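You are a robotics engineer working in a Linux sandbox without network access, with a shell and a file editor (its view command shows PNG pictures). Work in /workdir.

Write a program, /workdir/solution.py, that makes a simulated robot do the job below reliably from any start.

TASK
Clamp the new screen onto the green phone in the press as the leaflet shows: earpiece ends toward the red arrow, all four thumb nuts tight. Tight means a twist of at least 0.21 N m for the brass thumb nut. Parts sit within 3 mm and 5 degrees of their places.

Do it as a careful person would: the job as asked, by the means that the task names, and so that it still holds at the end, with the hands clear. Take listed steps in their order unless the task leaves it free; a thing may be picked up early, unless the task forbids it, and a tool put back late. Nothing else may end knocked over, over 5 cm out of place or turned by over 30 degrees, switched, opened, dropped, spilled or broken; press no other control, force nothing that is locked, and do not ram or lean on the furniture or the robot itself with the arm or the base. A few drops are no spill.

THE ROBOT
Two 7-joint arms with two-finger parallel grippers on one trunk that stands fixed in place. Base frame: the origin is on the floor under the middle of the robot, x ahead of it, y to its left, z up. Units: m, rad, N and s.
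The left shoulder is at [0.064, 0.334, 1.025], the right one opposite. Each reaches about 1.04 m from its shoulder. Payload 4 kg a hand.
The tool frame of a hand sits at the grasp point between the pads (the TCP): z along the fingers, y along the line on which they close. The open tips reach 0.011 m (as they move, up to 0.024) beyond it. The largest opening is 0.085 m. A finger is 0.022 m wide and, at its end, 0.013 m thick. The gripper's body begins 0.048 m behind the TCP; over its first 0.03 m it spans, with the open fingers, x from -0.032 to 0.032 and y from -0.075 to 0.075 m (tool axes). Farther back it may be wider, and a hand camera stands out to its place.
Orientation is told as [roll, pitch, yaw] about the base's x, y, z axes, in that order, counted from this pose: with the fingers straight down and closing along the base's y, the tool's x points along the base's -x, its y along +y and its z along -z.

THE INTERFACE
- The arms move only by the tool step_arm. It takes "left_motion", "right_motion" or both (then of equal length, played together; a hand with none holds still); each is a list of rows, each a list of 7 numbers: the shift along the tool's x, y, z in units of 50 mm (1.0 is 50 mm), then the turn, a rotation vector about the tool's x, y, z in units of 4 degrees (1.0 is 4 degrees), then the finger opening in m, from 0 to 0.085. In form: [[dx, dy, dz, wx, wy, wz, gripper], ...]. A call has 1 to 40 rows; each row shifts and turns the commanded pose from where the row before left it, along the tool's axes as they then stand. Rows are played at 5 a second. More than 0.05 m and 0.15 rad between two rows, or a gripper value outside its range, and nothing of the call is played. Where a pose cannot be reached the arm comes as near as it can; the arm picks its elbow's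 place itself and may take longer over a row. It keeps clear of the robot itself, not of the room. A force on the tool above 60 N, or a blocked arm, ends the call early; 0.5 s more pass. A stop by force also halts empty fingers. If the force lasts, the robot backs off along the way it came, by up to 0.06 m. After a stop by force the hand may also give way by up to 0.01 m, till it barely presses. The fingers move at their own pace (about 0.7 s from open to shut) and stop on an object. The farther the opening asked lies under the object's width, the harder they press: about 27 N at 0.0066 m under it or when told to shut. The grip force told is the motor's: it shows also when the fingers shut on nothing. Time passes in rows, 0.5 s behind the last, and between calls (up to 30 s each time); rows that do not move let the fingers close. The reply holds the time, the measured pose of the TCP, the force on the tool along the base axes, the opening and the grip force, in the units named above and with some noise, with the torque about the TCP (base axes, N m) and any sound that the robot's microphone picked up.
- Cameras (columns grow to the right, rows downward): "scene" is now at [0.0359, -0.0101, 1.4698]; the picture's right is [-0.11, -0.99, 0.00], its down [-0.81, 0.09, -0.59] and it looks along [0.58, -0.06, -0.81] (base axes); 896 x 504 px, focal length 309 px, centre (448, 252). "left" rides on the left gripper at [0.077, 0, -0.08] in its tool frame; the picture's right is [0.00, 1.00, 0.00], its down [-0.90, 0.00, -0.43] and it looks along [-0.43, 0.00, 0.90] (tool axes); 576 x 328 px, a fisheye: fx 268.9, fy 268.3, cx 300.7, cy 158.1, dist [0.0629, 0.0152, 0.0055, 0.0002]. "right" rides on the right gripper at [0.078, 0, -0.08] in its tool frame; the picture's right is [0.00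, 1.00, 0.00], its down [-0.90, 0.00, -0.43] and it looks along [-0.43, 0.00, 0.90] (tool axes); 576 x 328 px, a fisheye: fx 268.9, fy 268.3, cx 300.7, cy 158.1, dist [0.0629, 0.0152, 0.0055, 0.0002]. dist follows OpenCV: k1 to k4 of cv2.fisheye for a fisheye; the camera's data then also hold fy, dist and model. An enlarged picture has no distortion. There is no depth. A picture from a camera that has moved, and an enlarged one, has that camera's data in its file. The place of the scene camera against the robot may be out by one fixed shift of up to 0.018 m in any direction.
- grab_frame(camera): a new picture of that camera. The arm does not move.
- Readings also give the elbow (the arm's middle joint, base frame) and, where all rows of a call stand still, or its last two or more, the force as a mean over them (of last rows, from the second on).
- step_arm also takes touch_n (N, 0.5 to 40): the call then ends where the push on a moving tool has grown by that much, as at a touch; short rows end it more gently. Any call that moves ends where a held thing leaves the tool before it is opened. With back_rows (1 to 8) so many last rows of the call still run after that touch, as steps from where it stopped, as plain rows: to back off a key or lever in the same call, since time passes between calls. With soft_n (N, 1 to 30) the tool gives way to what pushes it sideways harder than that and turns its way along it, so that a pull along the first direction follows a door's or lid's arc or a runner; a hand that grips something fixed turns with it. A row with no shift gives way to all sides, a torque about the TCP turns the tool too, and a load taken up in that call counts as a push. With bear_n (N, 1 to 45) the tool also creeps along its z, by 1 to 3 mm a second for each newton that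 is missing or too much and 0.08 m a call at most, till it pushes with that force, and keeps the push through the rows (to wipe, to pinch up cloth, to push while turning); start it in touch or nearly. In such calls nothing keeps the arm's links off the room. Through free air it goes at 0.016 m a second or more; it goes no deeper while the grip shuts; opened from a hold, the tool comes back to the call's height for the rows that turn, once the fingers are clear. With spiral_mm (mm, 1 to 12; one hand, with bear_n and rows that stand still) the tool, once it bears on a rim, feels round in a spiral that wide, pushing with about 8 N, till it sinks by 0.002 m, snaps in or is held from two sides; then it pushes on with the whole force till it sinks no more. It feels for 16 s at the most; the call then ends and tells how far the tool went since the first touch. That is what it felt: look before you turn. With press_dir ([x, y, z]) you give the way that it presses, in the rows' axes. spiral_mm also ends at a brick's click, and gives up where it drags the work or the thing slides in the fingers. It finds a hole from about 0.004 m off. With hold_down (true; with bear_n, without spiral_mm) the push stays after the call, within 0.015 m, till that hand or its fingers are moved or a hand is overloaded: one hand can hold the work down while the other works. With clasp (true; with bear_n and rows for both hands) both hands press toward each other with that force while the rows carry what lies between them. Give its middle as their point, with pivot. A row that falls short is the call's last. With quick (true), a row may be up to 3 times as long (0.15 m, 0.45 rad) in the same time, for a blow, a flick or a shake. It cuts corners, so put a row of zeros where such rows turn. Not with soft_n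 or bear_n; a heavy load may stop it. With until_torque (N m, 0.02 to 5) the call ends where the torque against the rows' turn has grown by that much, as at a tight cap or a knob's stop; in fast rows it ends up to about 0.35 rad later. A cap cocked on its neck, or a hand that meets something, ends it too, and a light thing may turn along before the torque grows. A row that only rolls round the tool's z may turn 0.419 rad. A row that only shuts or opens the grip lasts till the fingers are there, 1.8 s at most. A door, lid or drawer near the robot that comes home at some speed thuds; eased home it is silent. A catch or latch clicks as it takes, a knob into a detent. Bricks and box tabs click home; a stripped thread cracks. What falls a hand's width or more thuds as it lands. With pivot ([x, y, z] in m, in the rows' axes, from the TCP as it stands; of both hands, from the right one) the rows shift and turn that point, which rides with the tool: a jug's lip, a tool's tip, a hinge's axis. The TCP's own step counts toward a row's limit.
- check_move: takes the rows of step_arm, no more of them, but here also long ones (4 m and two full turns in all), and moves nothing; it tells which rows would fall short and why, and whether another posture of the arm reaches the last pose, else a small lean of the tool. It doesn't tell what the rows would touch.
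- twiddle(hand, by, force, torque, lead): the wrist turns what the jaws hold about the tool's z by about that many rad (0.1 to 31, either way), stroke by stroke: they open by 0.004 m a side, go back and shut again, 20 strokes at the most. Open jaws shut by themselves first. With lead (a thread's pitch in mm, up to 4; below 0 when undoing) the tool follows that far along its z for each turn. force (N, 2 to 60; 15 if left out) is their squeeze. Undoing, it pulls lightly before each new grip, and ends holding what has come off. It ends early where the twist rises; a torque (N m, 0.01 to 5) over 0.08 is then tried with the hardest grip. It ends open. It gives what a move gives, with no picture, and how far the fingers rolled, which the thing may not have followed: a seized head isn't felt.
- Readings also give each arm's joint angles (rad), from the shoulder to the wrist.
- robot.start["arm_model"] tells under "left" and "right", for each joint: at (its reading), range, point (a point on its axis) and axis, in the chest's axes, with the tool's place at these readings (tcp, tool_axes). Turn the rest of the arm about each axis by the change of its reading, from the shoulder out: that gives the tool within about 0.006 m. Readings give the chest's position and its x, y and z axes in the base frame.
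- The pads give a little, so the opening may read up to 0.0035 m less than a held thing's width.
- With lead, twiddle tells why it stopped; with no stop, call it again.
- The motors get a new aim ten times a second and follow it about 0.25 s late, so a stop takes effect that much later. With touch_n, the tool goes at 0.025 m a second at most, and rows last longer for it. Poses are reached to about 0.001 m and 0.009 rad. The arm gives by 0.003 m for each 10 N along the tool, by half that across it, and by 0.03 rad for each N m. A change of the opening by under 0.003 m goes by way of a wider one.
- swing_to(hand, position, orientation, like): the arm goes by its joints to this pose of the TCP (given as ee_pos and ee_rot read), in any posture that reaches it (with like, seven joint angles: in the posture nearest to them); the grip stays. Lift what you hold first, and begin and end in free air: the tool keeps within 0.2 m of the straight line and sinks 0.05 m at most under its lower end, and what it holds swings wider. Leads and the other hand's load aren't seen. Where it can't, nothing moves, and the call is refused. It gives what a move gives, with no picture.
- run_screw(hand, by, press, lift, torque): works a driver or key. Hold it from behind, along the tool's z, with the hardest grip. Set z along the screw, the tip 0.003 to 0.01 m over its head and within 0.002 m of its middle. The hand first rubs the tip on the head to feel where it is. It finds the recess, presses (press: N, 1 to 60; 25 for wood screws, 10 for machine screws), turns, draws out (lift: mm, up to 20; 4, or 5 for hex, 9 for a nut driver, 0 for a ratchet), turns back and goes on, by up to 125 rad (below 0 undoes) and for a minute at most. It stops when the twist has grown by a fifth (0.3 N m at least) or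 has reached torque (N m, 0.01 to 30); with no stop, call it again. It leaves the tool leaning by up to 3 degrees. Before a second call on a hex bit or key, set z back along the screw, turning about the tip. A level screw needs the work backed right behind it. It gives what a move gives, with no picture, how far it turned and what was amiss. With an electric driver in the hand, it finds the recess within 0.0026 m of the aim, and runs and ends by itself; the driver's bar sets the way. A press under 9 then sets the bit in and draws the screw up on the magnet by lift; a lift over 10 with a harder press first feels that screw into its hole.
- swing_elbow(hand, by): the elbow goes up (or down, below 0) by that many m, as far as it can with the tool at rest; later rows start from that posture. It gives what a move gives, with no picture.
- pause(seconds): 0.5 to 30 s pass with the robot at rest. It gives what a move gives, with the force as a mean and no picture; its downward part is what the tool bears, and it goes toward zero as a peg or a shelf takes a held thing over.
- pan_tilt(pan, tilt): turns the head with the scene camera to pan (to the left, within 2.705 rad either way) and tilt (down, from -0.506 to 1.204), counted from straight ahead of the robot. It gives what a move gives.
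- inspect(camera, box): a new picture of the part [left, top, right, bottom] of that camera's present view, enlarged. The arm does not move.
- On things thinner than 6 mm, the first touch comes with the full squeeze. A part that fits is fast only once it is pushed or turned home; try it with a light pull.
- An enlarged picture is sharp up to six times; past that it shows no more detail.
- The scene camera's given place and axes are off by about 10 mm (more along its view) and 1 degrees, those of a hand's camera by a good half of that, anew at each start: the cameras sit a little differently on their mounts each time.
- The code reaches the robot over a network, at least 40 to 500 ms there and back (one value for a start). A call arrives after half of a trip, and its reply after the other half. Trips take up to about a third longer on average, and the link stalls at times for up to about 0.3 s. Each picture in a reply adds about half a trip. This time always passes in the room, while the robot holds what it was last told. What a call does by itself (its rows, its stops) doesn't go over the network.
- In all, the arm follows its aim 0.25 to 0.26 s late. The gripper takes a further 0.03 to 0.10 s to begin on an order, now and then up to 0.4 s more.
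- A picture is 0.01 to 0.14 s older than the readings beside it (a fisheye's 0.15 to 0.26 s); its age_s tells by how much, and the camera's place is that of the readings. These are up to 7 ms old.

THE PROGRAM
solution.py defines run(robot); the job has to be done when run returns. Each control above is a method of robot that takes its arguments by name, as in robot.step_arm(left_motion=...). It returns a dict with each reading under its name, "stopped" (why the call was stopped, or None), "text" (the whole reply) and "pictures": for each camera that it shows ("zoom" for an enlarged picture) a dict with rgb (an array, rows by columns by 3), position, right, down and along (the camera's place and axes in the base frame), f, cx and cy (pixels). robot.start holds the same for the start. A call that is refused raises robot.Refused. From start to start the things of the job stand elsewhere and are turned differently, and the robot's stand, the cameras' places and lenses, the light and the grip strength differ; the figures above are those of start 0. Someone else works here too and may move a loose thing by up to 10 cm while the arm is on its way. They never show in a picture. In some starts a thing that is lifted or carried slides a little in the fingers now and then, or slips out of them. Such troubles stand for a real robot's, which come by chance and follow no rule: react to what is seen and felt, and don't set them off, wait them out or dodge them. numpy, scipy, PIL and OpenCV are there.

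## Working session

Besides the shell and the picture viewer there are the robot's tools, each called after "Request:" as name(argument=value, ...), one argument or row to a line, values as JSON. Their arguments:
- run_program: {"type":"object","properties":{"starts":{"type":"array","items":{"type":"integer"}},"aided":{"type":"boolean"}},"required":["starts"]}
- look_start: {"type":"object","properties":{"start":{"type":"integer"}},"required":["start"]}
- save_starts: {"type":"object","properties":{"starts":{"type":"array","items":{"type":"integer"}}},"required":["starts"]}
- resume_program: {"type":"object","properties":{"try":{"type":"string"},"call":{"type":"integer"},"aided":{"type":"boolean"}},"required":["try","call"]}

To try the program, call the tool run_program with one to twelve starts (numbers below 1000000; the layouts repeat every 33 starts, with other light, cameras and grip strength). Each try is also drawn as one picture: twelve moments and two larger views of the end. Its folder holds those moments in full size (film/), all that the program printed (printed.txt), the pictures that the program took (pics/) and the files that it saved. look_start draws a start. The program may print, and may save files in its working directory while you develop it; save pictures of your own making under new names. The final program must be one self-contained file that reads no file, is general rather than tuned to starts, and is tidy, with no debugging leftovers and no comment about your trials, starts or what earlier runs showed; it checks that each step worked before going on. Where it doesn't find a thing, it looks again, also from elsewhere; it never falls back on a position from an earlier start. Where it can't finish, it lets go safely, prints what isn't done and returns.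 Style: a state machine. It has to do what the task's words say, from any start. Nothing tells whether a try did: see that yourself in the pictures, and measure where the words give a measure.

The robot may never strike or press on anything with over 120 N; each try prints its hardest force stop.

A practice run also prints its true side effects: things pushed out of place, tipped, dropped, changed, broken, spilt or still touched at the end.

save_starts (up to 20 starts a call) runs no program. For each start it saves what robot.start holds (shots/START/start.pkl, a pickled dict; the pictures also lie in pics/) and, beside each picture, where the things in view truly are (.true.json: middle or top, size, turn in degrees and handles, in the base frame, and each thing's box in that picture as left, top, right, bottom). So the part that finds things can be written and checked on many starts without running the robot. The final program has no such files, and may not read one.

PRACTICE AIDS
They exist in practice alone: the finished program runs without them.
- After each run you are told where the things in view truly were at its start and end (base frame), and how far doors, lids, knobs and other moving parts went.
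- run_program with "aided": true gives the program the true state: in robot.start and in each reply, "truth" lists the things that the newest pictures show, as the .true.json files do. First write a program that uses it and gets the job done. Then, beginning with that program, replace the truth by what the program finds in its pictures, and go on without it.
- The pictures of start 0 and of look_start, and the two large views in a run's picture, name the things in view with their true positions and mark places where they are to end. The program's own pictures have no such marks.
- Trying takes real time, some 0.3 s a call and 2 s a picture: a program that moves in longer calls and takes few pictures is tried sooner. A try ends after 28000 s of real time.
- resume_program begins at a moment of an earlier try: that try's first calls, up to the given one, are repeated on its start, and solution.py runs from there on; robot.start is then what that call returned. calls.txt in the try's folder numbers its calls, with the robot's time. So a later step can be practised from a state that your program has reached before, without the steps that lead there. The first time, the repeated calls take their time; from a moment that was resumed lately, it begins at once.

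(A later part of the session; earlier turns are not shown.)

```bash
cd /workdir/dev; cat 40_survey.py 45_bench.py; cat build.sh; cat t_tmp.py
```

```text
# ---------------------------------------------------------------- finding things on the bench

class Chart:
    """A level grid over the bench."""
    LOW, HIGH = np.array([0.20, -0.80]), np.array([1.05, 0.40])

    def __init__(self, cell):
        self.cell = cell
        self.x, self.y = (np.arange(low, high, cell) for low, high in zip(self.LOW, self.HIGH))
        self.shape = len(self.x), len(self.y)

    def points(self, z):
        return corners(self.x, self.y, [z]).reshape(*self.shape, 3)

    def index(self, points):
        cells = np.round((np.asarray(points)[..., :2] - self.LOW) / self.cell).astype(int)
        return np.clip(cells[..., 0], 0, self.shape[0] - 1), np.clip(cells[..., 1], 0, self.shape[1] - 1)

    def region(self, points):
        mask = np.zeros(self.shape, np.uint8)
        cells = (points[:, 1::-1] - self.LOW[::-1]) / self.cell
        cv2.fillConvexPoly(mask, cv2.convexHull(np.round(16 * cells).astype(np.int32)), 1, shift=4)
        return mask > 0


COARSE, FINE = Chart(2.5 * MM), Chart(1 * MM)


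def ramp(values, none, full):
    return np.clip((values - none) / (full - none), 0, 1)


def balance(view, level):
    """Sets the camera's gains by the bench, the commonest strong warm colour in the picture."""
    view.eye.gain = np.ones(3)
    colours, seen = view.from_above(COARSE.points(level))
    colours = colours[seen & (colours.min(axis=2) > 15)]
    tints = np.log(colours[:, [0, 2]] / colours[:, 1:2])
    counts, reds, blues = np.histogram2d(*tints.T, bins=80, range=[(-0.8, 0.8), (-1.1, 0.5)])
    counts = cv2.GaussianBlur(counts, (0, 0), 1.0)
    peaks = np.argwhere((counts == cv2.dilate(counts, np.ones((5, 5)))) & (counts > 0.25 * counts.max()))
    red, blue = min(peaks, key=lambda peak: peak[1] - 0.3 * peak[0])
    bench = np.abs(tints - (reds[red] + 0.01, blues[blue] + 0.01)).max(axis=1) < 0.04
    view.eye.gain = BENCH_COLOUR / np.median(colours[bench], axis=0)


def classify(colours):
    """How much each of these colours looks orange, blue, brass and so on."""
    logs = np.log((colours + 4) / (BENCH_COLOUR + 4)).astype(np.float32)
    red, blue, light = logs[..., 0] - logs[..., 1], logs[..., 2] - logs[..., 1], logs[..., 1]
    grey = ramp(blue, 0.12, 0.24) * ramp(red, -0.5, -0.35) * ramp(red, 0.25, 0.1)
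    return {
        "orange": ramp(red, 0.12, 0.26) * ramp(blue, 0.05, -0.1),
        "blue": ramp(red, -0.3, -0.5) * ramp(blue, 0.2, 0.4),
        "green": ramp(red, -0.55, -0.75) * ramp(blue, 0.25, 0.1),
        "red": ramp(red, 0.3, 0.5) * ramp(blue, -0.1, 0.1),
        "brass": ramp(blue, -0.15, -0.45) * ramp(red, 0.6, 0.45),
        "glass": ramp(blue, 0.04, 0.11) * ramp(red, -0.45, -0.3) * ramp(light, -0.7, -0.5),
        "grey": grey,
        "pale": grey * ramp(light, -0.1, 0.15),
        "dark": grey * ramp(light, -0.1, -0.35),
        "bench": ramp(np.hypot(red, blue), 0.14, 0.09) * ramp(light, -0.9, -0.7),
        "light": light,
    }


def colour_classes(views, level):
    """Maps of the bench for each class of colours."""
    pictures, seen = zip(*(view.from_above(COARSE.points(level + 6 * MM)) for view in views))
    maps = [classify(cv2.blur(colours, (2, 2), anchor=(0, 0))) for colours in pictures]
    classes = {"seen": np.any(seen, axis=0)}
    for name in maps[0]:
        layers = np.array([layer[name] for layer in maps]) * seen
        mean = layers.sum(axis=0) / np.maximum(np.sum(seen, axis=0), 1)
        classes[name] = (layers.max(axis=0) if name in ("brass", "bench") else mean).astype(np.float32)
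    return classes


def likely_places(kind, classes, level, count):
    """The best few (likeness, pose) for this kind of thing."""
    reach = int(np.hypot(*kind.half) / COARSE.cell) + 12
    offsets = corners(*[np.arange(-reach, reach + 1) * COARSE.cell] * 2, [0]).reshape(2 * reach + 1, -1, 3)
    yaws = np.arange(0, max(kind.alike, 1), 7.5)
    likeness = np.zeros((len(yaws), *COARSE.shape), np.float32)
    for layer, yaw in zip(likeness, yaws):
        inner, kernels = offsets @ turn("z", yaw), {}
        for colour, weight, x, y, half_x, half_y, rim in kind.patches:
            beyond = np.maximum(np.abs(inner[..., 0] - x) - half_x, np.abs(inner[..., 1] - y) - half_y)
            patch = ramp(beyond - rim, 1 * MM, -1 * MM) - (rim > 0) * ramp(beyond, 1 * MM, -1 * MM)
            kernels[colour] = kernels.get(colour, 0) + weight * patch / patch.sum()
        for colour, kernel in kernels.items():
            layer += cv2.filter2D(classes[colour], -1, kernel.astype(np.float32), borderType=cv2.BORDER_CONSTANT)
    best, places = likeness.max(axis=0), []
    for _ in range(count):
        i, j = np.unravel_index(best.argmax(), best.shape)
        pose = Pose([COARSE.x[i], COARSE.y[j], level], turn("z", yaws[likeness[:, i, j].argmax()]))
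        places.append((float(best[i, j]), pose))
        cv2.circle(best, (int(j), int(i)), int(1.5 * kind.half[1] / COARSE.cell), -1.0, -1)
    return places


def identify(kind, pose, views, covers=(), lift=None):
    """The thing of this kind near this pose, lying whichever way round and at whichever cant suits the pictures."""
    views = [view for view in views if view.shows(Thing(kind, pose).footprint()).mean() > 0.7]
    best = Thing(kind, pose)
    for cant in (0, 15, -15) if kind.slab else (0,):
        if not views or best.match > 0.85 or cant and best.match < 0.45:
            break
        for yaw in (0, 180) if kind.alike == 360 else (0,):
            thing = Thing(kind, pose)
            thing.expect(Pose(pose.p, pose.R @ turn("x", cant) @ turn("z", yaw)), lift=lift)
            thing.covers = [cover for cover in covers if cover.pose.p[2] > pose.p[2]]
            fit([thing], views, np.array([8, 8, 6, 6, 4, 4, 3, 3, 2, 2]) * MM, loose_views=False)
            thing.covers = []
            best = max(best, thing, key=lambda thing: thing.match)
    return best


def identify_upright(thing, view):
    """Identifies a slab that is held up before the camera: it is fitted as though the hand were pointing down."""
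    level = Pose(R=DOWNWARD) @ view.tool.inverse()
    view.tool = level @ view.tool
    thing = identify(thing.kind, level @ thing.pose, [view], lift=1 * MM)
    fit([thing], [view], CLOSE_FIT[4:], loose_views=False)
    thing.pose = level.inverse() @ thing.pose
    return thing


def best_view(pose, views):
    """The view that is near this pose and sees its top squarely."""
    sights = np.array([view.camera.p for view in views]) - pose.p
    return views[np.argmax(unit(sights) @ pose.R[:, 2] - np.linalg.norm(sights, axis=1))]


def has_its_colours(thing, views):
    """Whether the thing's top looks as it should; an outline alone does not tell a plain back from other slabs."""
    view, likeness = best_view(thing.pose, views), 0.0
    for colour, weight, x, y, half_x, half_y, rim in thing.kind.patches:
        patch = corners(x + np.linspace(-half_x, half_x, 13), y + np.linspace(-half_y, half_y, 7), [thing.kind.height])
        likeness += (not rim) * weight * classify(view.from_above(thing.pose.to_outer(patch)[None])[0])[colour].mean()
    return likeness > 0.4


def rummage(kind, near, views):
    """The thing of this kind round this point on the bench, even if it has fallen on others and lies high or askew."""
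    leans = [(0, 0), (22, 0), (-22, 0), (0, 25), (0, -25)] + [(0, 45), (0, -45), (0, 65), (0, -65)] * kind.slab
    groups = [[Pose(near, turn("ZYX", (yaw, *lean))) for yaw in np.arange(0, 180, 7.5)] for lean in leans]
    best = Thing(kind, Pose(near))
    for poses in [nut_poses(near + NUT_MIDDLE)] if kind is NUT else groups:
        leads = [Thing(kind, pose) for pose in poses]
        view = best_view(Pose(near), views)
        leads.sort(key=lambda lead: -search(lead, best_view(lead.pose, views) if kind.slab else view,
                                            0.02 + kind.half[0], lifts=(0.005, 0.022, 0.04)))
        found = [identify(kind, lead.pose, views, lift=0.02) for lead in leads[:4 if kind is NUT else 2]]
        best = max([best, *found], key=lambda thing: thing.match)
        if best.match > 0.88:
            break
    return best


def fixture_in(view, kind, near):
    """The press or the rack as one picture alone shows it, with the camera where it is now believed to sit."""
    fixture = Thing(kind, near)
    search(fixture, view, 35 * MM, lifts=np.arange(-24, 25, 4) * MM, yaws=(-2, -1, 0, 1, 2))
    fixture.expect(fixture.pose, lift=0.02, lean=0.02)
    fit([fixture], [view], CLOSE_FIT[2:], loose_views=False)
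    return fixture


def calibrate(fixture, views):
    """Finds the camera's mount, and the fixture as far as it is in doubt, from several pictures of it."""
    eye = views[0].eye
    sightings = [(view, fixture_in(view, fixture.kind, fixture.pose)) for view in views]
    sightings = [(view.tool, view.camera.inverse() @ seen.pose) for view, seen in sightings if seen.match > 0.5]
    if len(sightings) < 2:
        return False

    def misfit(x):
        mount, pose = LENS.nudged(x[:6]), fixture.expected.nudged(x[6:] * fixture.doubt)
        gaps = [pose.step_to(tool @ mount @ seen) / ([MM] * 3 + [0.01] * 3) for tool, seen in sightings]
        return np.concatenate([*gaps, x[:6] / MOUNT_DOUBT, x[6:]])

    x = least_squares(misfit, np.zeros(12), loss="soft_l1").x
    eye.mount, fixture.pose = LENS.nudged(x[:6]), fixture.expected.nudged(x[6:] * fixture.doubt)
    fit([fixture], views, np.array([3, 2, 2, 1.5, 1, 1, 1]) * MM, loose_mount=True)
    return np.sum(fixture.matches > 0.55) >= max(2, len(views) - 1)

# ---------------------------------------------------------------- what is known of the bench

LEAFLET_ORDER = [PAD, PHONE, SCREEN, PAD, PLATE, NUT, NUT, NUT, NUT]
RISE = {PAD: 5 * MM, PHONE: 7 * MM, SCREEN: 3.2 * MM, PLATE: 7 * MM}    # from a part's seat to the next one's
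ROOMY = 10                  # mm that the hand, but for its fingers, keeps from things
LEAFLET_SLOPE = 2.5         # a leaflet leans back at least this much: rise over run
NUT_SEAT = PRESS_FLOOR + sum(RISE[kind] for kind in LEAFLET_ORDER if kind is not NUT)


class Relief:
    """The heights of all that stands on the bench, for testing where a hand can be."""

    def __init__(self, bench, without=()):
        self.heights = (bench.level + bench.clutter).astype(np.float32)
        for thing in bench.things():
            if thing in without:
                continue
            if thing.kind is NUT:
                self.add_face(thing.hull(0.5 * MM), UP)
                continue
            for x, y, half_x, half_y, top in thing.kind.blocks:
                block = corners((x - half_x, x + half_x), (y - half_y, y + half_y), (0, top))
                self.add_face(thing.pose.to_outer(block), thing.pose.R[:, 2])
        self.widened = {}

    def add_face(self, points, normal):
        """Raises the heights under these points to the plane through the highest of them."""
        i, j = np.nonzero(FINE.region(points))
        x, y, z = points[points[:, 2].argmax()]
        plane = z - ((FINE.x[i] - x) * normal[0] + (FINE.y[j] - y) * normal[1]) / max(normal[2], 0.01)
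        self.heights[i, j] = np.maximum(self.heights[i, j], np.minimum(plane, z))

    def under(self, points):
        return self.heights[FINE.index(points)]

    def depth(self, points, margin=1):
        """How deep the deepest of these points lies in things made `margin` mm wider (below 0: how clear)."""
        if margin not in self.widened:
            disc = cv2.getStructuringElement(cv2.MORPH_ELLIPSE, (2 * margin + 1, 2 * margin + 1))
            self.widened[margin] = cv2.dilate(self.heights, disc)
        return np.max(self.widened[margin][FINE.index(points)] - points[..., 2], axis=-1)

    def admits(self, points):
        """Whether these points of a hand keep well clear of everything."""
        return self.depth(points, ROOMY) < -4 * MM

    def flat_spots(self, half_x, half_y):
        """The middles of all level patches of this size."""
        window = np.ones((2 * int(half_x / FINE.cell) + 1, 2 * int(half_y / FINE.cell) + 1))
        top, bottom = cv2.dilate(self.heights, window), cv2.erode(self.heights, window)
        i, j = 5 * np.array(np.nonzero(((top - bottom < 0.5 * MM) & (top > 0.0) & (top < 2.0))[::5, ::5]))
        return np.c_[FINE.x[i], FINE.y[j], top[i, j]]


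class Bench:
    """The press, the rack, the loose parts, those already put in, and all else that is in the way."""

    def __init__(self, press):
        self.press, self.rack = press, None
        self.loose, self.stack = [], []
        self.lost = []          # loose parts that are no longer where they were last known to be
        self.wall = -np.inf
        self.margin = 1         # mm that the fingers keep from other things; more once they have met one
        self.tried = []         # tool poses from which a part has been slid, or could not be taken
        self.clutter = np.zeros(FINE.shape)

    @property
    def level(self):
        return self.press.pose.p[2]

    def things(self):
        return [self.press, *filter(None, [self.rack]), *self.stack, *self.loose]

    def seat(self):
        """Where the next part of the leaflet belongs; for a nut, where it meets its stud."""
        kind = LEAFLET_ORDER[len(self.stack)]
        if kind is SCREEN:
            return self.stack[-1].pose @ Pose(RISE[PHONE] * UP)
        if kind is NUT:
            return self.press.pose @ Pose([*STUDS[sum(part.kind is NUT for part in self.stack)], STUD_TOP])
        return self.press.pose @ Pose((PRESS_FLOOR + sum(RISE[part.kind] for part in self.stack)) * UP)

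    def is_seat(self, pose):
        return np.linalg.norm(pose.p - self.seat().p) < MM

    def settle(self, part):
        """Sets the part right down on what is under it, which tells its height better than a picture does."""
        sunk = Relief(self, without=[part]).depth(part.footprint(margin=-1 * MM, spacing=0.002), 0)
        part.pose = part.pose.shifted(sunk * (abs(sunk) < 3 * MM) * UP)

    def in_the_way(self, part):
        """The loose parts that lie on this one, or where it and the fingers are to go."""
        room = {PLATE: (0.073, 0.063), NUT: (0.0, 0.0)}.get(part.kind, (0.066, 0.048))

        def overlaps(other, pose, half):
            return np.any(np.all(np.abs(pose.to_inner(other.footprint(spacing=0.004))[:, :2]) < half, axis=1))

        return [other for other in self.loose if other is not part and (
            overlaps(other, self.press.pose, room)
            or overlaps(other, part.base, part.kind.half - 3 * MM) and other.base.p[2] > part.base.p[2] + MM)]

    def survey(self, views):
        """Finds the rack, the parts that are still wanted and the clutter in these overviews."""
        classes = colour_classes(views, self.level)
        if not self.rack:
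            likeness, pose = likely_places(RACK, classes, self.level, 1)[0]
            self.rack = identify(RACK, pose, views) if likeness > RACK.likely else None
        earlier = self.lost + self.loose
        self.loose, self.lost, self.clutter = [], [], np.zeros(FINE.shape)
        wanted = LEAFLET_ORDER[len(self.stack):]
        for kind in dict.fromkeys(wanted):
            traces = [thing for thing in earlier if thing.kind.face_up is kind]
            if not self.find(kind, wanted.count(kind), [trace.pose for trace in traces], classes, views):
                self.lost += [trace for trace in traces if self.is_new(trace)]
        if self.stack and self.stack[-1].kind.slab:
            self.confirm_top(views)
        self.chart_clutter(classes)
        for part in self.loose:
            self.settle(part)

    def confirm_top(self, views):
        """Counts the slab last put in as loose again if it is seen to have come out of its seat."""
        top = self.stack.pop()
        seen = identify(top.kind, top.pose, views, self.loose)
        if seen.match < top.kind.sure:
            seen = rummage(top.kind, np.r_[top.pose.p[:2], self.level], views)
        moved = np.linalg.norm((seen.pose.p - top.pose.p) * (1, 1, 0.5)) > 6 * MM
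        if moved and seen.match > 0.8 and self.is_new(seen):
            self.loose.append(seen)
        else:
            self.stack.append(top)

    def is_new(self, thing):
        """Whether this is not one of the parts that are known already."""
        return all(np.linalg.norm((thing.base.p - other.base.p) * (1, 1, thing.kind.slab)) > 0.012
                   for other in self.stack + self.loose if other.kind is thing.kind)

    def leads(self, kind, classes):
        """Poses in which the colours of the bench suit this kind of part."""
        relief = Relief(self)
        places = likely_places(kind, classes, self.level, 3 * LEAFLET_ORDER.count(kind.face_up))
        return [Pose([*pose.p[:2], np.median(relief.under(Thing(kind, pose).footprint())) + 0.02 * kind.lean], pose.R)
                for likeness, pose in places if likeness > kind.likely]

    def find(self, wanted, count, traces, classes, views):
        """Looks for so many more loose parts, where some were before and where the colours suit. Tells if it did."""
        seat = [self.seat()] * (wanted is LEAFLET_ORDER[len(self.stack)])
        leads = [(kind, lead) for kind in (wanted, *BACKS) if kind.face_up is wanted
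                 for lead in traces + self.leads(kind, classes) + seat]
        for thorough in (False, True):
            for kind, lead in leads:
                if count and self.is_new(Thing(kind, lead)):
                    thing = (rummage(kind, np.r_[lead.p[:2], self.level], views) if thorough
                             else identify(kind, lead, views, self.loose))
                    if (thing.match > kind.sure and self.is_new(thing)
                            and (kind is wanted or has_its_colours(thing, views))):
                        self.loose.append(thing)
                        count -= 1
        return count == 0

    def chart_clutter(self, classes):
        """Finds the side wall, the bench's near edge, the leaflets at the back and whatever else lies about."""
        row, column = COARSE.index(self.press.pose.p)
        across = np.median(classes["light"][row - 50:row + 70], axis=0)
        crease = cv2.blur(across[None], (17, 1))[0] - across
        seen = cv2.erode(classes["seen"][row].astype(np.uint8)[None], np.ones((1, 21)))[0]
        crease = (crease * seen)[:column - 45]
        self.wall = COARSE.y[crease.argmax()] if crease.max() > 0.08 else -np.inf
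        bare = classes["bench"] * ramp(classes["light"], -0.5, -0.2)
        along = bare[:row - 35, COARSE.y > self.wall].mean(axis=1)
        edge = COARSE.x[2 + np.argmax(along[4:] - along[:-4])]

        odd = classes["bench"] < 0.3
        odd[(COARSE.x < edge + 0.01)[:, None] | (COARSE.y < self.wall + 0.02)] = False
        for thing in self.things():
            odd[COARSE.region(thing.hull(margin=0.008 + 0.2 * thing.kind.height))] = False
        odd = cv2.morphologyEx(odd.astype(np.uint8), cv2.MORPH_OPEN, np.ones((6, 6)))
        behind = (COARSE.x - COARSE.x[row])[:, None] * classes["seen"] * odd
        labels = cv2.connectedComponents((behind > 0.12).astype(np.uint8))[1]
        leaflets = np.logical_or.accumulate(np.isin(labels, labels[behind > 0.26]), axis=0)
        heights = np.minimum(0.025 * (odd | leaflets) + LEAFLET_SLOPE * COARSE.cell * leaflets.cumsum(axis=0), 0.28)
        self.clutter = heights[COARSE.index(FINE.points(0))]
        self.clutter[FINE.x < edge] = -2.0
        self.clutter[:, FINE.y < self.wall] = 2.0
#!/bin/sh
cd /workdir/dev; cat [0-9][0-9]_*.py $@ > ../solution.py; cd ..; python3 -m py_compile solution.py && wc -l solution.py
from off import *
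import re,time
ims=[]
for run in sys.argv[1:]:
    d='/workdir/runs/'+run
    snaps=pickle.load(open(d+'/snaps.pkl','rb'))
    calls=[int(m) for m in re.findall(r'^\[(\d+) \d+s\] survey',open(d+'/log.txt').read(),re.M)]
    AV=load(d+'/views.pkl')
    for c in calls:
        if c not in snaps: continue
        j=job_at(run,c); b=j.bench
        if len(b.stack)<5: continue
        V=[v for v in AV if int(v.tag.split()[0])<=c][-3:]
        for v in V: v.eye=j.right.eye
        cl=colour_classes(V,b.level)
        s=''
        for t in b.loose:
            f=Thing(t.kind,t.pose); f.expect(t.pose); vs=[v for v in V if v.shows(f.footprint()).mean()>0.7]
            if vs: fit([f],vs,np.array([3,2,2])*MM,loose_views=False)
            i=COARSE.index(t.base.p); br=cl['brass'][i[0]-5:i[0]+6,i[1]-5:i[1]+6].mean()
            s+=' | %s t%.0f m%.2f br%.2f'%((t.base.p*1e3).round(),t.pose.tilt,f.match,br)
            if run.endswith('36') and c in (193,429,447): v=best_view(t.pose,vs); im=draw(v,[t],3); p=(v.project(t.pose.p)*3).astype(int); ims.append(cv2.resize(im[max(p[1]-150,0):p[1]+150,max(p[0]-150,0):p[0]+150],(300,300)))
        print(run,c,s)
cv2.imwrite('/tmp/v.png',np.hstack(ims)[:,:,::-1])
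```

```bash
cd /workdir/dev; cat 35_kinds.py; cat debug.py; cat off.py; cat ed.py
```

```text
# ---------------------------------------------------------------- the things of the job

def four(x, y):
    return [(x, y), (-x, -y), (x, -y), (-x, y)]


class Hold:
    """Where fingers take a part, in mm: its width there, how far off its middle they may be, the top of
    the faces that they press on, how high their tips should be, and the least of those faces that will do."""

    def __init__(self, width, offset, top, tips, least):
        self.width, self.offset, self.top, self.tips, self.least = np.array([width, offset, top, tips, least]) * MM


class Kind:
    """What one sort of thing is like, in its own frame: the origin under its middle, x along it, z up.

    blocks:  its shape, as boxes (x, y, half length, half width, top), the whole footprint first.
    patches: its looks from above, as (colour class, weight, x, y, half length, half width, rim);
             with a rim, the patch is the band of that width round the box.
    alike:   the turn, in degrees, after which it looks the same (0: it is round).
    hold:    how a loose one is gripped; lean: how far, in rad, it is apt to lie out of level.
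    likely:  how well the colours must suit for a place to be looked into.
    sure:    the share of its outline that must be seen for a look to count.
    face_up: the kind that it is the back of.
    """

    def __init__(self, name, blocks, patches, outlines, alike,
                 hold=None, lean=1e-5, likely=0.5, sure=0.65, face_up=None):
        self.name, self.outlines, self.alike, self.face_up = name, outlines, alike, face_up or self
        self.hold, self.lean, self.likely, self.sure = hold, lean, likely, sure
        self.blocks = np.array(blocks, float) * MM
        self.patches = [(colour, weight, *(np.array(box) * MM)) for colour, weight, *box in patches]
        self.half, self.height = self.blocks[0, 2:4], self.blocks[:, 4].max()
        self.slab = bool(hold and hold.offset)
        for outline in outlines * self.slab:
            outline.face = 1


PRESS_FLOOR = 12 * MM
STUDS = np.array(four(56, 48)) * MM
STUD_TOP = PRESS_FLOOR + 36.6 * MM

PRESS = Kind(
    "press",
    [(0, 0, 94, 65, 12)] + [(x, y, 7, 7, 32) for x, y in four(56, 48)] + [(x, y, 4, 4, 49) for x, y in four(56, 48)]
    + [(x, y, 3, 10, 27) for x, y in four(64, 26)] + [(x, y, 10, 3, 27) for x, y in four(57, 33)],
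    [("dark", 0.4, 0, 0, 92, 63, 0), ("grey", 0.6, 0, 0, 92, 63, 0), ("red", 0.2, 78, 0, 5, 8, 0),
     ("grey", -0.7, 0, 0, 102, 73, 15)],
    [Outline(*rectangle(0.0945, 0.0656, PRESS_FLOOR, 0.008, spacing=0.008), "warm", -1, wall=PRESS_FLOOR),
     Outline(*circles(four(0.084, 0.055), 0.00323, PRESS_FLOOR + 0.001), "light", 1, fine=True),
     Outline(*polygon([(0.0892, 0), (0.073, 0.01317), (0.073, -0.01317)], PRESS_FLOOR, 0.002), "red", 1, fine=True),
     Outline(*rectangle(0.0056, 0.0351, PRESS_FLOOR, 0.0015, (-0.08105, 0), 0.005), "light", 1, fine=True),
     Outline(*circles(STUDS, 0.007, PRESS_FLOOR + 0.020), "light", 1, fine=True),
     Outline(*circles(STUDS, 0.003, STUD_TOP, 8), "light", 1, fine=True)],
    alike=360)

RACK = Kind(
    "rack",
    [(0, 0, 148, 90, 3)] + [(x, y, 3.5, 23, 11) for x, y in four(34, 46) + four(114, 46)],
    [("blue", 1.3, 0, 0, 148, 90, 0), ("blue", -2.0, 0, 0, 150, 92, 20)],
    [Outline(*rectangle(0.1478, 0.0898, 0.003, 0.008, spacing=0.010), "blue", 1, wall=0.003)],
    alike=180)

PAD = Kind(
    "pad",
    [(0, 0, 60.5, 29.5, 5)],
    [("orange", 1.0, 0, 0, 58, 27, 0), ("orange", -0.6, 0, 0, 64, 33, 10)],
    [Outline(*rectangle(0.0605, 0.0295, 0.0047, 0.005), "red", 1, wall=0.0035)],
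    alike=180, hold=Hold(59, 24, 4.7, -1.5, 2.6), lean=0.15)

PHONE = Kind(
    "phone",
    [(0, 0, 60.5, 29.5, 9)],
    [("pale", 0.4, 41, 0, 14, 24, 0), ("pale", 0.2, -47, 10, 9, 14, 0), ("pale", -0.4, -5, 0, 24, 17, 0),
     ("grey", 0.3, -5, 0, 28, 25, 0), ("orange", 0.15, -42, -13, 5, 6, 0), ("pale", -0.6, 0, 0, 64, 33, 10)],
    [Outline(*rectangle(0.05843, 0.02745, 0.0078, 0.005, spacing=0.006), "light", 1),
     Outline(*rectangle(0.02894, 0.02116, 0.0077, 0.002, (-0.00486, 0)), "light", -1),
     Outline(*rectangle(0.0060, 0.0073, 0.0077, 0.0015, (-0.04224, -0.0132)), "warm", 1, fine=True),
     Outline(*circles([(0.05196, -0.0159)], 0.002, 0.0078, 8), "light", -1, fine=True)],
    alike=360, hold=Hold(59, 24, 9, 1.5, 3.5), lean=0.15)

SCREEN = Kind(
    "screen",
    [(0, 0, 58.8, 27.9, 3.2)],
    [("pale", 0.3, 52, 0, 6, 25, 0), ("pale", 0.3, -52, 0, 6, 25, 0), ("dark", 0.4, 0, 0, 42, 22, 0),
     ("grey", 0.2, 0, 0, 56, 26, 0), ("pale", -0.6, 0, 0, 62, 31, 10)],
    [Outline(*rectangle(0.05827, 0.02774, 0.0032, 0.005, spacing=0.006), "light", 1, wall=0.0003),
     Outline(*rectangle(0.04531, 0.02533, 0.0032, 0.002, (-0.0004, 0), 0.005), "light", -1),
     Outline(*rectangle(0.00132, 0.00775, 0.0032, 0.001, (0.05154, 0), 0.002), "light", -1, fine=True),
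     Outline(*circles([(0.05154, -0.016)], 0.0016, 0.0032, 8), "light", -1, fine=True)],
    alike=360, hold=Hold(55.8, 24, 3.2, -2.0, 1.9), lean=0.15)

PHONE_BACK = Kind(
    "phone that lies face down",
    [(0, 0, 60.5, 29.5, 9)],
    [("green", 1.0, 0, 0, 58, 27, 0), ("green", -1.0, 0, 0, 64, 33, 10)],
    [Outline(*rectangle(0.0603, 0.0293, 0.008, 0.008), "green", 1, wall=0.007, rough=0.0002)],
    alike=180, hold=PHONE.hold, lean=0.15, face_up=PHONE)

SCREEN_BACK = Kind(
    "screen that lies face down",
    [(0, 0, 58.8, 27.9, 3.2)],
    [("pale", 0.5, 0, 0, 56, 26, 0), ("grey", 0.5, 0, 0, 56, 26, 0), ("dark", -0.8, 0, 0, 28, 20, 0),
     ("pale", -0.8, 0, 0, 62, 31, 10)],
    [Outline(*rectangle(0.0583, 0.0277, 0.0032, 0.005), "light", 0, wall=0.001, rough=0.0002)],
    alike=180, hold=SCREEN.hold, lean=0.15, likely=0.76, face_up=SCREEN)

BACKS = PHONE_BACK, SCREEN_BACK

PLATE = Kind(
    "plate",
    [(0, 0, 70, 61, 7), (0, 0, 26, 9, 34)],
    [("dark", 0.6, 0, 0, 23, 6, 0), ("dark", -0.8, 0, 0, 36, 22, 12), ("glass", 0.5, 0, 0, 36, 22, 34),
     ("glass", -0.3, 0, 0, 74, 65, 10)],
    [Outline(*rectangle(0.0701, 0.0611, 0.007, 0.004, spacing=0.006), "untinted", -1, wall=0.007),
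     Outline(*rectangle(0.02577, 0.0088, 0.0317, 0.004, spacing=0.003), "light", -1, wall=0.024),
     Outline(*circles(STUDS, 0.0048, 0.0), "untinted", 1, wall=-0.007, fine=True)],
    alike=180, hold=Hold(17.5, 0, 32, 11, 12), lean=0.05, sure=0.42)

KNURL, COLLAR = np.array([(13.55, 5.2, 15.2), (7.85, 0, 5.2)]) * MM      # a nut's two bodies: radius, bottom, top
NUT_MIDDLE = KNURL[1:].mean() * UP

NUT = Kind(
    "nut",
    [(0, 0, 14, 14, 15)],
    [("brass", 1.1, 0, 0, 4, 4, 7), ("brass", -1.0, 0, 0, 19, 19, 7)],
    [Drum(KNURL, COLLAR, 40, "warm", 1, rough=0.0005), Drum(COLLAR, KNURL, 20, "warm", 1, rough=0.0002),
     Outline(*circles([(0, 0)], 0.004, KNURL[2], 24), "light", 0, face=1, fine=True, rough=0.0001),
     Outline(*circles([(0, 0)], 0.004, 0.0, 16), "light", 0, face=-1, fine=True, rough=0.0001),
     Outline(*circles([(0, 0)], COLLAR[0], 0.0, 12), "light", 0, face=-1, fine=True, rough=0.0002)],
    alike=0, hold=Hold(27.5, 0, 15, 6, 4.5), lean=0.02, sure=0.62)


def nut_pose(middle, yaw, tip):
    R = turn("ZY", (yaw, tip))
    return Pose(middle - R @ NUT_MIDDLE, R)


def nut_poses(middle):
    """The ways in which a nut can lie: upturned or upright, either of them leaning, or on its rim."""
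    return [nut_pose(middle, yaw, tip) for tip in (180, 0, 160, 20, 90)
            for yaw in range(0, 360, 30 if tip % 180 else 360)]


class Thing:
    """One thing of some kind, where it was last seen."""

    def __init__(self, kind, pose):
        self.kind, self.outlines = kind, kind.outlines
        self.match, self.matches = 0.0, []
        self.covers = []
        self.inspected = False
        self.twist = 0.0
        self.expect(pose)

    def expect(self, pose, shift=0.05, lift=None, lean=None, yaw=0.3):
        """Starts the next fit from this pose, trusting it to about these amounts."""
        self.pose = self.expected = pose
        lift = lift or (0.0003 + 0.06 * self.kind.lean)
        lean = lean or self.kind.lean
        self.doubt = np.array([shift, shift, lift, lean, lean, yaw if self.kind.alike else lean])

    def pin(self):
        """Holds it where it is in the fits to come."""
        self.expected, self.doubt = self.pose, FIXED

    @property
    def base(self):
        """The frame of its underside. That of a nut is level, however the nut lies."""
        if self.kind is not NUT:
            return self.pose
        return Pose([*self.pose.to_outer(NUT_MIDDLE)[:2], self.hull()[:, 2].min()])

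    def footprint(self, z=0.0, margin=0.0, spacing=0.01):
        """Points all over it at this height over its underside."""
        x, y = (np.linspace(-h - margin, h + margin, 2 + int(2 * h / spacing)) for h in self.kind.half)
        return self.base.to_outer(corners(x, y, [z]))

    def offset_from(self, place):
        """The step from the place to it, leaving out turns after which it looks the same."""
        period = self.kind.alike or 1e-6
        alike = period * np.round(wrap(self.pose.yaw - place.yaw) / period)
        return Pose(place.p, place.R @ turn("z", alike)).step_to(self.pose)

    def hull(self, margin=0.0):
        """Points that enclose it."""
        if self.kind is NUT:
            rings = [circles([(0, 0)], radius + margin, z, 16)[0] for radius, *ends in (KNURL, COLLAR) for z in ends]
            return self.pose.to_outer(np.vstack(rings))
        x, y = ((-h - margin, h + margin) for h in self.kind.half)
        return self.pose.to_outer(corners(x, y, (0, self.kind.height)))

# ---------------------------------------------------------------- debugging layer
import pickle, sys, time, base64, zlib
np.set_printoptions(precision=2, suppress=True, linewidth=200)
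VIEWS, JOB, CALLS, TRACE = [], [None], [0], []
NAMES = {PAD: 'pad', PHONE: 'green phone', SCREEN: 'new screen', PLATE: 'plate', NUT: 'nut', PHONE_BACK: 'green phone', SCREEN_BACK: 'new screen'}
DEG = np.array([1e3] * 3 + [57.3] * 3)
TRUTH = [[]]
import builtins
LAST = [None]
LOG = open('log.txt', 'w')
def print(*a, **k):
    builtins.print(*a, file=LOG, flush=True)
    if not str(a[0]).startswith(('[', '   ')) and (a[0] != LAST[0]):
        LAST[0] = a[0]; builtins.print('@%d' % CALLS[0], *[str(x)[:110] for x in a], flush=True)
def note(*a): print('   ', *a)
class Spy:
    def __init__(s, robot): s.robot, s.start, s.Refused = robot, robot.start, robot.Refused; s.t = 0
    def __getattr__(s, name):
        f = getattr(s.robot, name)
        def call(**k):
            CALLS[0] += 1
            try: r = f(**k)
            except s.Refused as e:
                CALLS[0] -= 1; note('REFUSED', name, e); raise
            if r.get('truth'): TRUTH[0] = r['truth']
            TRACE.append((CALLS[0], name, k, {n: r[n] for n in r if n.startswith(('left_', 'right_')) or n in ('stopped', 'time_s')}))
            s.t = r.get('time_s', s.t)
            if r.get('stopped') and 'as was asked' not in str(r['stopped']): note('STOP', name, r['stopped'])
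            for line in r.get('text', '').splitlines():
                if 'sound' in line.lower() or 'heard' in line.lower(): note('SOUND', line[:200])
            return r
        return call
def describe(g):
    if not g: return 'NONE'
    if g.manner == 'pinch': return 'pinch %s x%.0f goal %s' % (g.arm.name[0], g.tool.p[0] * 1e3, g.goal.p * 1e3)
    y, r, p = Rotation.from_matrix(g.tool.R @ DOWNWARD).as_euler('ZXY', degrees=True)
    tip = g.tool.to_outer([0, 0, tip_reach(g.opening - 0.007)]) * 1e3
    return g.manner + ' %s c%.1f y%.0f p%.0f r%.1f x%.0f,%.0f z%.1f o%.0f goal %s' % (g.arm.name[0], g.cost, y, p, r, tip[0], tip[1], tip[2], g.opening * 1e3, g.goal.p * 1e3)
def versus(part):
    things = TRUTH[0]['things'] if isinstance(TRUTH[0], dict) else TRUTH[0]
    c = part.pose.to_outer([0, 0, part.kind.height / 2])
    same = [t for t in things if NAMES[part.kind] in t['name']]
    s = 'm%.2f %s tilt %.1f' % (part.match, c * 1e3, part.pose.tilt)
    if same:
        t = min(same, key=lambda u: np.linalg.norm(c - u['centre']))
        s += ' | true %s tilt %s yaw %s' % (np.array(t['centre']) * 1e3, t['tilt'], t['yaw'])
    return s
def save_views():
    pickle.dump(VIEWS, open('views.pkl', 'wb')); pickle.dump(TRACE, open('trace.pkl', 'wb'))
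def snapshot(job):
    def thing(t): return t and (t.kind.name, t.pose.p, t.pose.R, t.twist, t.inspected)
    b = job.bench
    return dict(press=thing(b.press), rack=thing(b.rack), loose=[thing(t) for t in b.loose], stack=[thing(t) for t in b.stack], wall=b.wall,
                clutter=zlib.compress(b.clutter.astype(np.float16).tobytes()), arm=job.arm.name,
                eyes={a.name: (a.eye.mount.p, a.eye.mount.R, a.eye.gain, a.eye.known) for a in (job.left, job.right)},
                arms={a.name: (a.aim.p, a.aim.R, a.opening) for a in (job.left, job.right)})
def restore(job, s):
    kinds = {k.name: k for k in (PRESS, RACK, PAD, PHONE, SCREEN, PLATE, NUT, *BACKS)}
    def thing(t):
        if not t: return None
        o = Thing(kinds[t[0]], Pose(t[1], t[2]))
        if len(t) > 3: o.twist, o.inspected = t[3:]
        return o
    b = job.bench = Bench(thing(s['press'])); b.press.pin(); b.rack = thing(s['rack']); b.wall = s['wall']
    b.loose, b.stack = [thing(t) for t in s['loose']], [thing(t) for t in s['stack']]
    b.clutter = np.frombuffer(zlib.decompress(s['clutter']), np.float16).reshape(FINE.shape).astype(float)
    tall = np.abs(b.clutter - 0.28) < 0.001
    b.clutter = np.where(tall & (np.abs(np.maximum.accumulate(b.clutter * ~tall, axis=0)) < 0.1), np.minimum(0.025 + 2.5e-3 * tall.cumsum(axis=0), 0.28), b.clutter)
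    for a in (job.left, job.right):
        e = s['eyes'][a.name]; a.eye.mount, a.eye.gain, a.eye.known = Pose(e[0], e[1]), e[2], e[3]
        p, R, a.opening = s['arms'][a.name]; a.aim = Pose(p, R)
    job.arm = getattr(job, s['arm'])
SNAPS = {}
def watch(name, after):
    plain = getattr(Job, name)
    def state(self, *a, **k):
        if name == 'choose':
            SNAPS[CALLS[0]] = snapshot(self); pickle.dump(SNAPS, open('snaps.pkl', 'wb'))
        try: return plain(self, *a, **k)
        finally:
            try: print('[%d %.0fs] %s' % (CALLS[0], self.robot.t, name), after(self), flush=True)
            except Exception as e: print('[%d] %s (%r)' % (CALLS[0], name, e))
    state.__name__ = name
    setattr(Job, name, state)
_enlarge = Arm.enlarge
def enlarge(self, box):
    v = _enlarge(self, box); j = JOB[0]
    VIEWS.append(('%d %s' % (CALLS[0], j.part.kind.name if j.part else ''), cv2.imencode('.png', v.rgb)[1], v.f, v.centre, v.tool.p, v.tool.R, v.opening))
    return v
Arm.enlarge = enlarge
watch('measure_up', lambda j: '%s yaw %.2f mount %s loose %s' % (j.bench.press.pose.p * 1e3, j.bench.press.pose.yaw, LENS.step_to(j.right.eye.mount) * DEG, ''.join(t.kind.name[:2] for t in j.bench.loose)))
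watch('learn_left_eye', lambda j: 'mount %s %s' % (LENS.step_to(j.left.eye.mount) * DEG, j.bench.rack.matches))
watch('survey', lambda j: ' '.join(t.kind.name[:3] for t in j.bench.loose) + ' LOST ' * bool(j.bench.lost) + ' '.join(t.kind.name[:3] for t in j.bench.lost))
watch('choose', lambda j: j.part and j.part.kind.name + ' ' + describe(j.grasp))
watch('approach', lambda j: versus(j.part) + ' ' + describe(j.grasp))
watch('take', lambda j: 'width %.1f force %.0f' % (j.arm.width * 1e3, j.arm.reading('finger_force')))
watch('sight_load', lambda j: 'm%.2f/%.2f off %s slip %s' % (j.part.match, j.bench.press.match, j.grasp.release.step_to(j.part.pose) * DEG, j.grasp.tool.step_to(j.in_hand.inverse()) * DEG))
watch('take_over', lambda j: versus(j.part) + ' width %.1f ' % (j.arm.width * 1e3) + describe(j.grasp))
watch('lay_flat', lambda j: versus(j.part))
watch('slide', lambda j: '')
watch('start_nut', lambda j: 'caught' if j.in_hand is None else 'NOT CAUGHT')
_check = Job.check
def check(self):
    seat = self.bench.seat(); _sight = self.sight
    def sight(*a):
        try: return _sight(*a)
        finally: print('[%d] check off %s %s' % (CALLS[0], self.part.offset_from(seat) * DEG, versus(self.part)))
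    self.sight = sight
    try: return _check(self)
    finally: del self.sight
Job.check = check
_twiddle = Arm.twiddle
def twiddle(self, by, lead, torque):
    j = JOB[0]; before = versus(j.part) + ' press m%.2f' % j.bench.press.match
    t = _twiddle(self, by, lead, torque)
    print('[%d %.0fs] twiddle %.1f tq %.2f -> %.2f rolled %s | %s' % (CALLS[0], j.robot.t, by, torque, t, self.reply.get('fingers rolled'), before), flush=True)
    return t
Arm.twiddle = twiddle
watch('turn_nut', lambda j: versus(j.part))
_travel = Job.travel
def travel(self, goal, then=()):
    try: return _travel(self, goal, then)
    except Setback as e:
        if 'clear way' in str(e): pickle.dump((snapshot(self), self.arm.joints, goal.p, goal.R, [(t.p, t.R) for t in then]), open('noway%d.pkl' % CALLS[0], 'wb'))
        raise
Job.travel = travel
def make_job(robot):
    resumed = 'RESUME' in globals()
    if resumed:
        robot.start = {**robot.start, **robot.pause(seconds=0.5)}
        start, snap, CALLS[0] = min(pickle.loads(zlib.decompress(base64.b64decode(RESUME))),
            key=lambda r: sum(np.linalg.norm(r[1]['arms'][n][0] - robot.start[n + '_ee_pos']) for n in ('left', 'right')))
        robot.start = {**start, **{k: v for k, v in robot.start.items() if k != 'pictures'}}
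        CALLS[0] += 1; pickle.dump(start, open('start.pkl', 'wb'))
    else:
        s = {k: v for k, v in robot.start.items() if k != 'truth'}
        s['pictures'] = {n: {**p, 'rgb': np.zeros((*p['rgb'].shape[:2], 0))} for n, p in s['pictures'].items()}
        pickle.dump(s, open('start.pkl', 'wb'))
    job = JOB[0] = Job(Spy(robot))
    if resumed:
        restore(job, snap)
        def get_ready(): return job.survey if 'SURVEY_FIRST' in globals() else job.choose
        job.get_ready = get_ready
    return job
def run(robot):
    job = make_job(robot)
    if 'STOP_AT' in globals():
        plain = job.choose
        def choose(): return plain() if len(job.bench.stack) < STOP_AT else job.finish
        job.choose = choose
    try:
        if 'experiment' in globals(): experiment(job)
        else: job.run()
    finally: save_views()
"""offline replay helpers"""
from lib import *
import zlib
_src=open('/workdir/dev/debug.py').read()
def _grab(name):
    i=_src.index('def '+name+'('); j=i+1
    lines=_src[i:].split('\n'); out=[lines[0]]
    for l in lines[1:]:
        if l and not l.startswith(' '): break
        out.append(l)
    exec('\n'.join(out),globals())
for n in ('restore','describe'): _grab(n)
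DEG = np.array([1e3] * 3 + [57.3] * 3)
class Fake:
    Refused=RuntimeError
    def __init__(s,start): s.start=start
def job_at(run,call=None,orig=None):
    d='/workdir/runs/'+run
    snaps=pickle.load(open(d+'/snaps.pkl','rb'))
    start=pickle.load(open(('/workdir/runs/'+orig if orig else d)+'/start.pkl','rb'))
    j=Job(Fake(start)); restore(j,snaps[call or min(snaps)])
    for a in (j.left,j.right):
        a.reply=dict(a.reply); q=a.chain.posture([a.aim])
        if q is not None: a.reply[a.name+'_joint angles']=q
    return j
def views_of(run,j):
    return load('/workdir/runs/'+run+'/views.pkl',j.right.eye)
def relief_im(b,z=1.3):
    r=Relief(b); h=np.clip((r.heights-b.level)/0.05,-0.2,1)
    im=cv2.applyColorMap(((h+0.2)/1.2*255).astype(np.uint8),cv2.COLORMAP_JET)[::-1,::-1,::-1]
    return np.ascontiguousarray(im)
def noway(run,call):
    snap,q,p,R,then=pickle.load(open('/workdir/runs/%s/noway%d.pkl'%(run,call),'rb'))
    j=job_at(run); restore(j,snap); j.arm.reply=dict(j.arm.reply); j.arm.reply[j.arm.name+'_joint angles']=q
    return j,Pose(p,R),[Pose(*t) for t in then]
def sub(f,a,b):
    f='/workdir/dev/'+f; s=open(f).read(); assert s.count(a)==1,(f,a,s.count(a)); open(f,'w').write(s.replace(a,b))
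```

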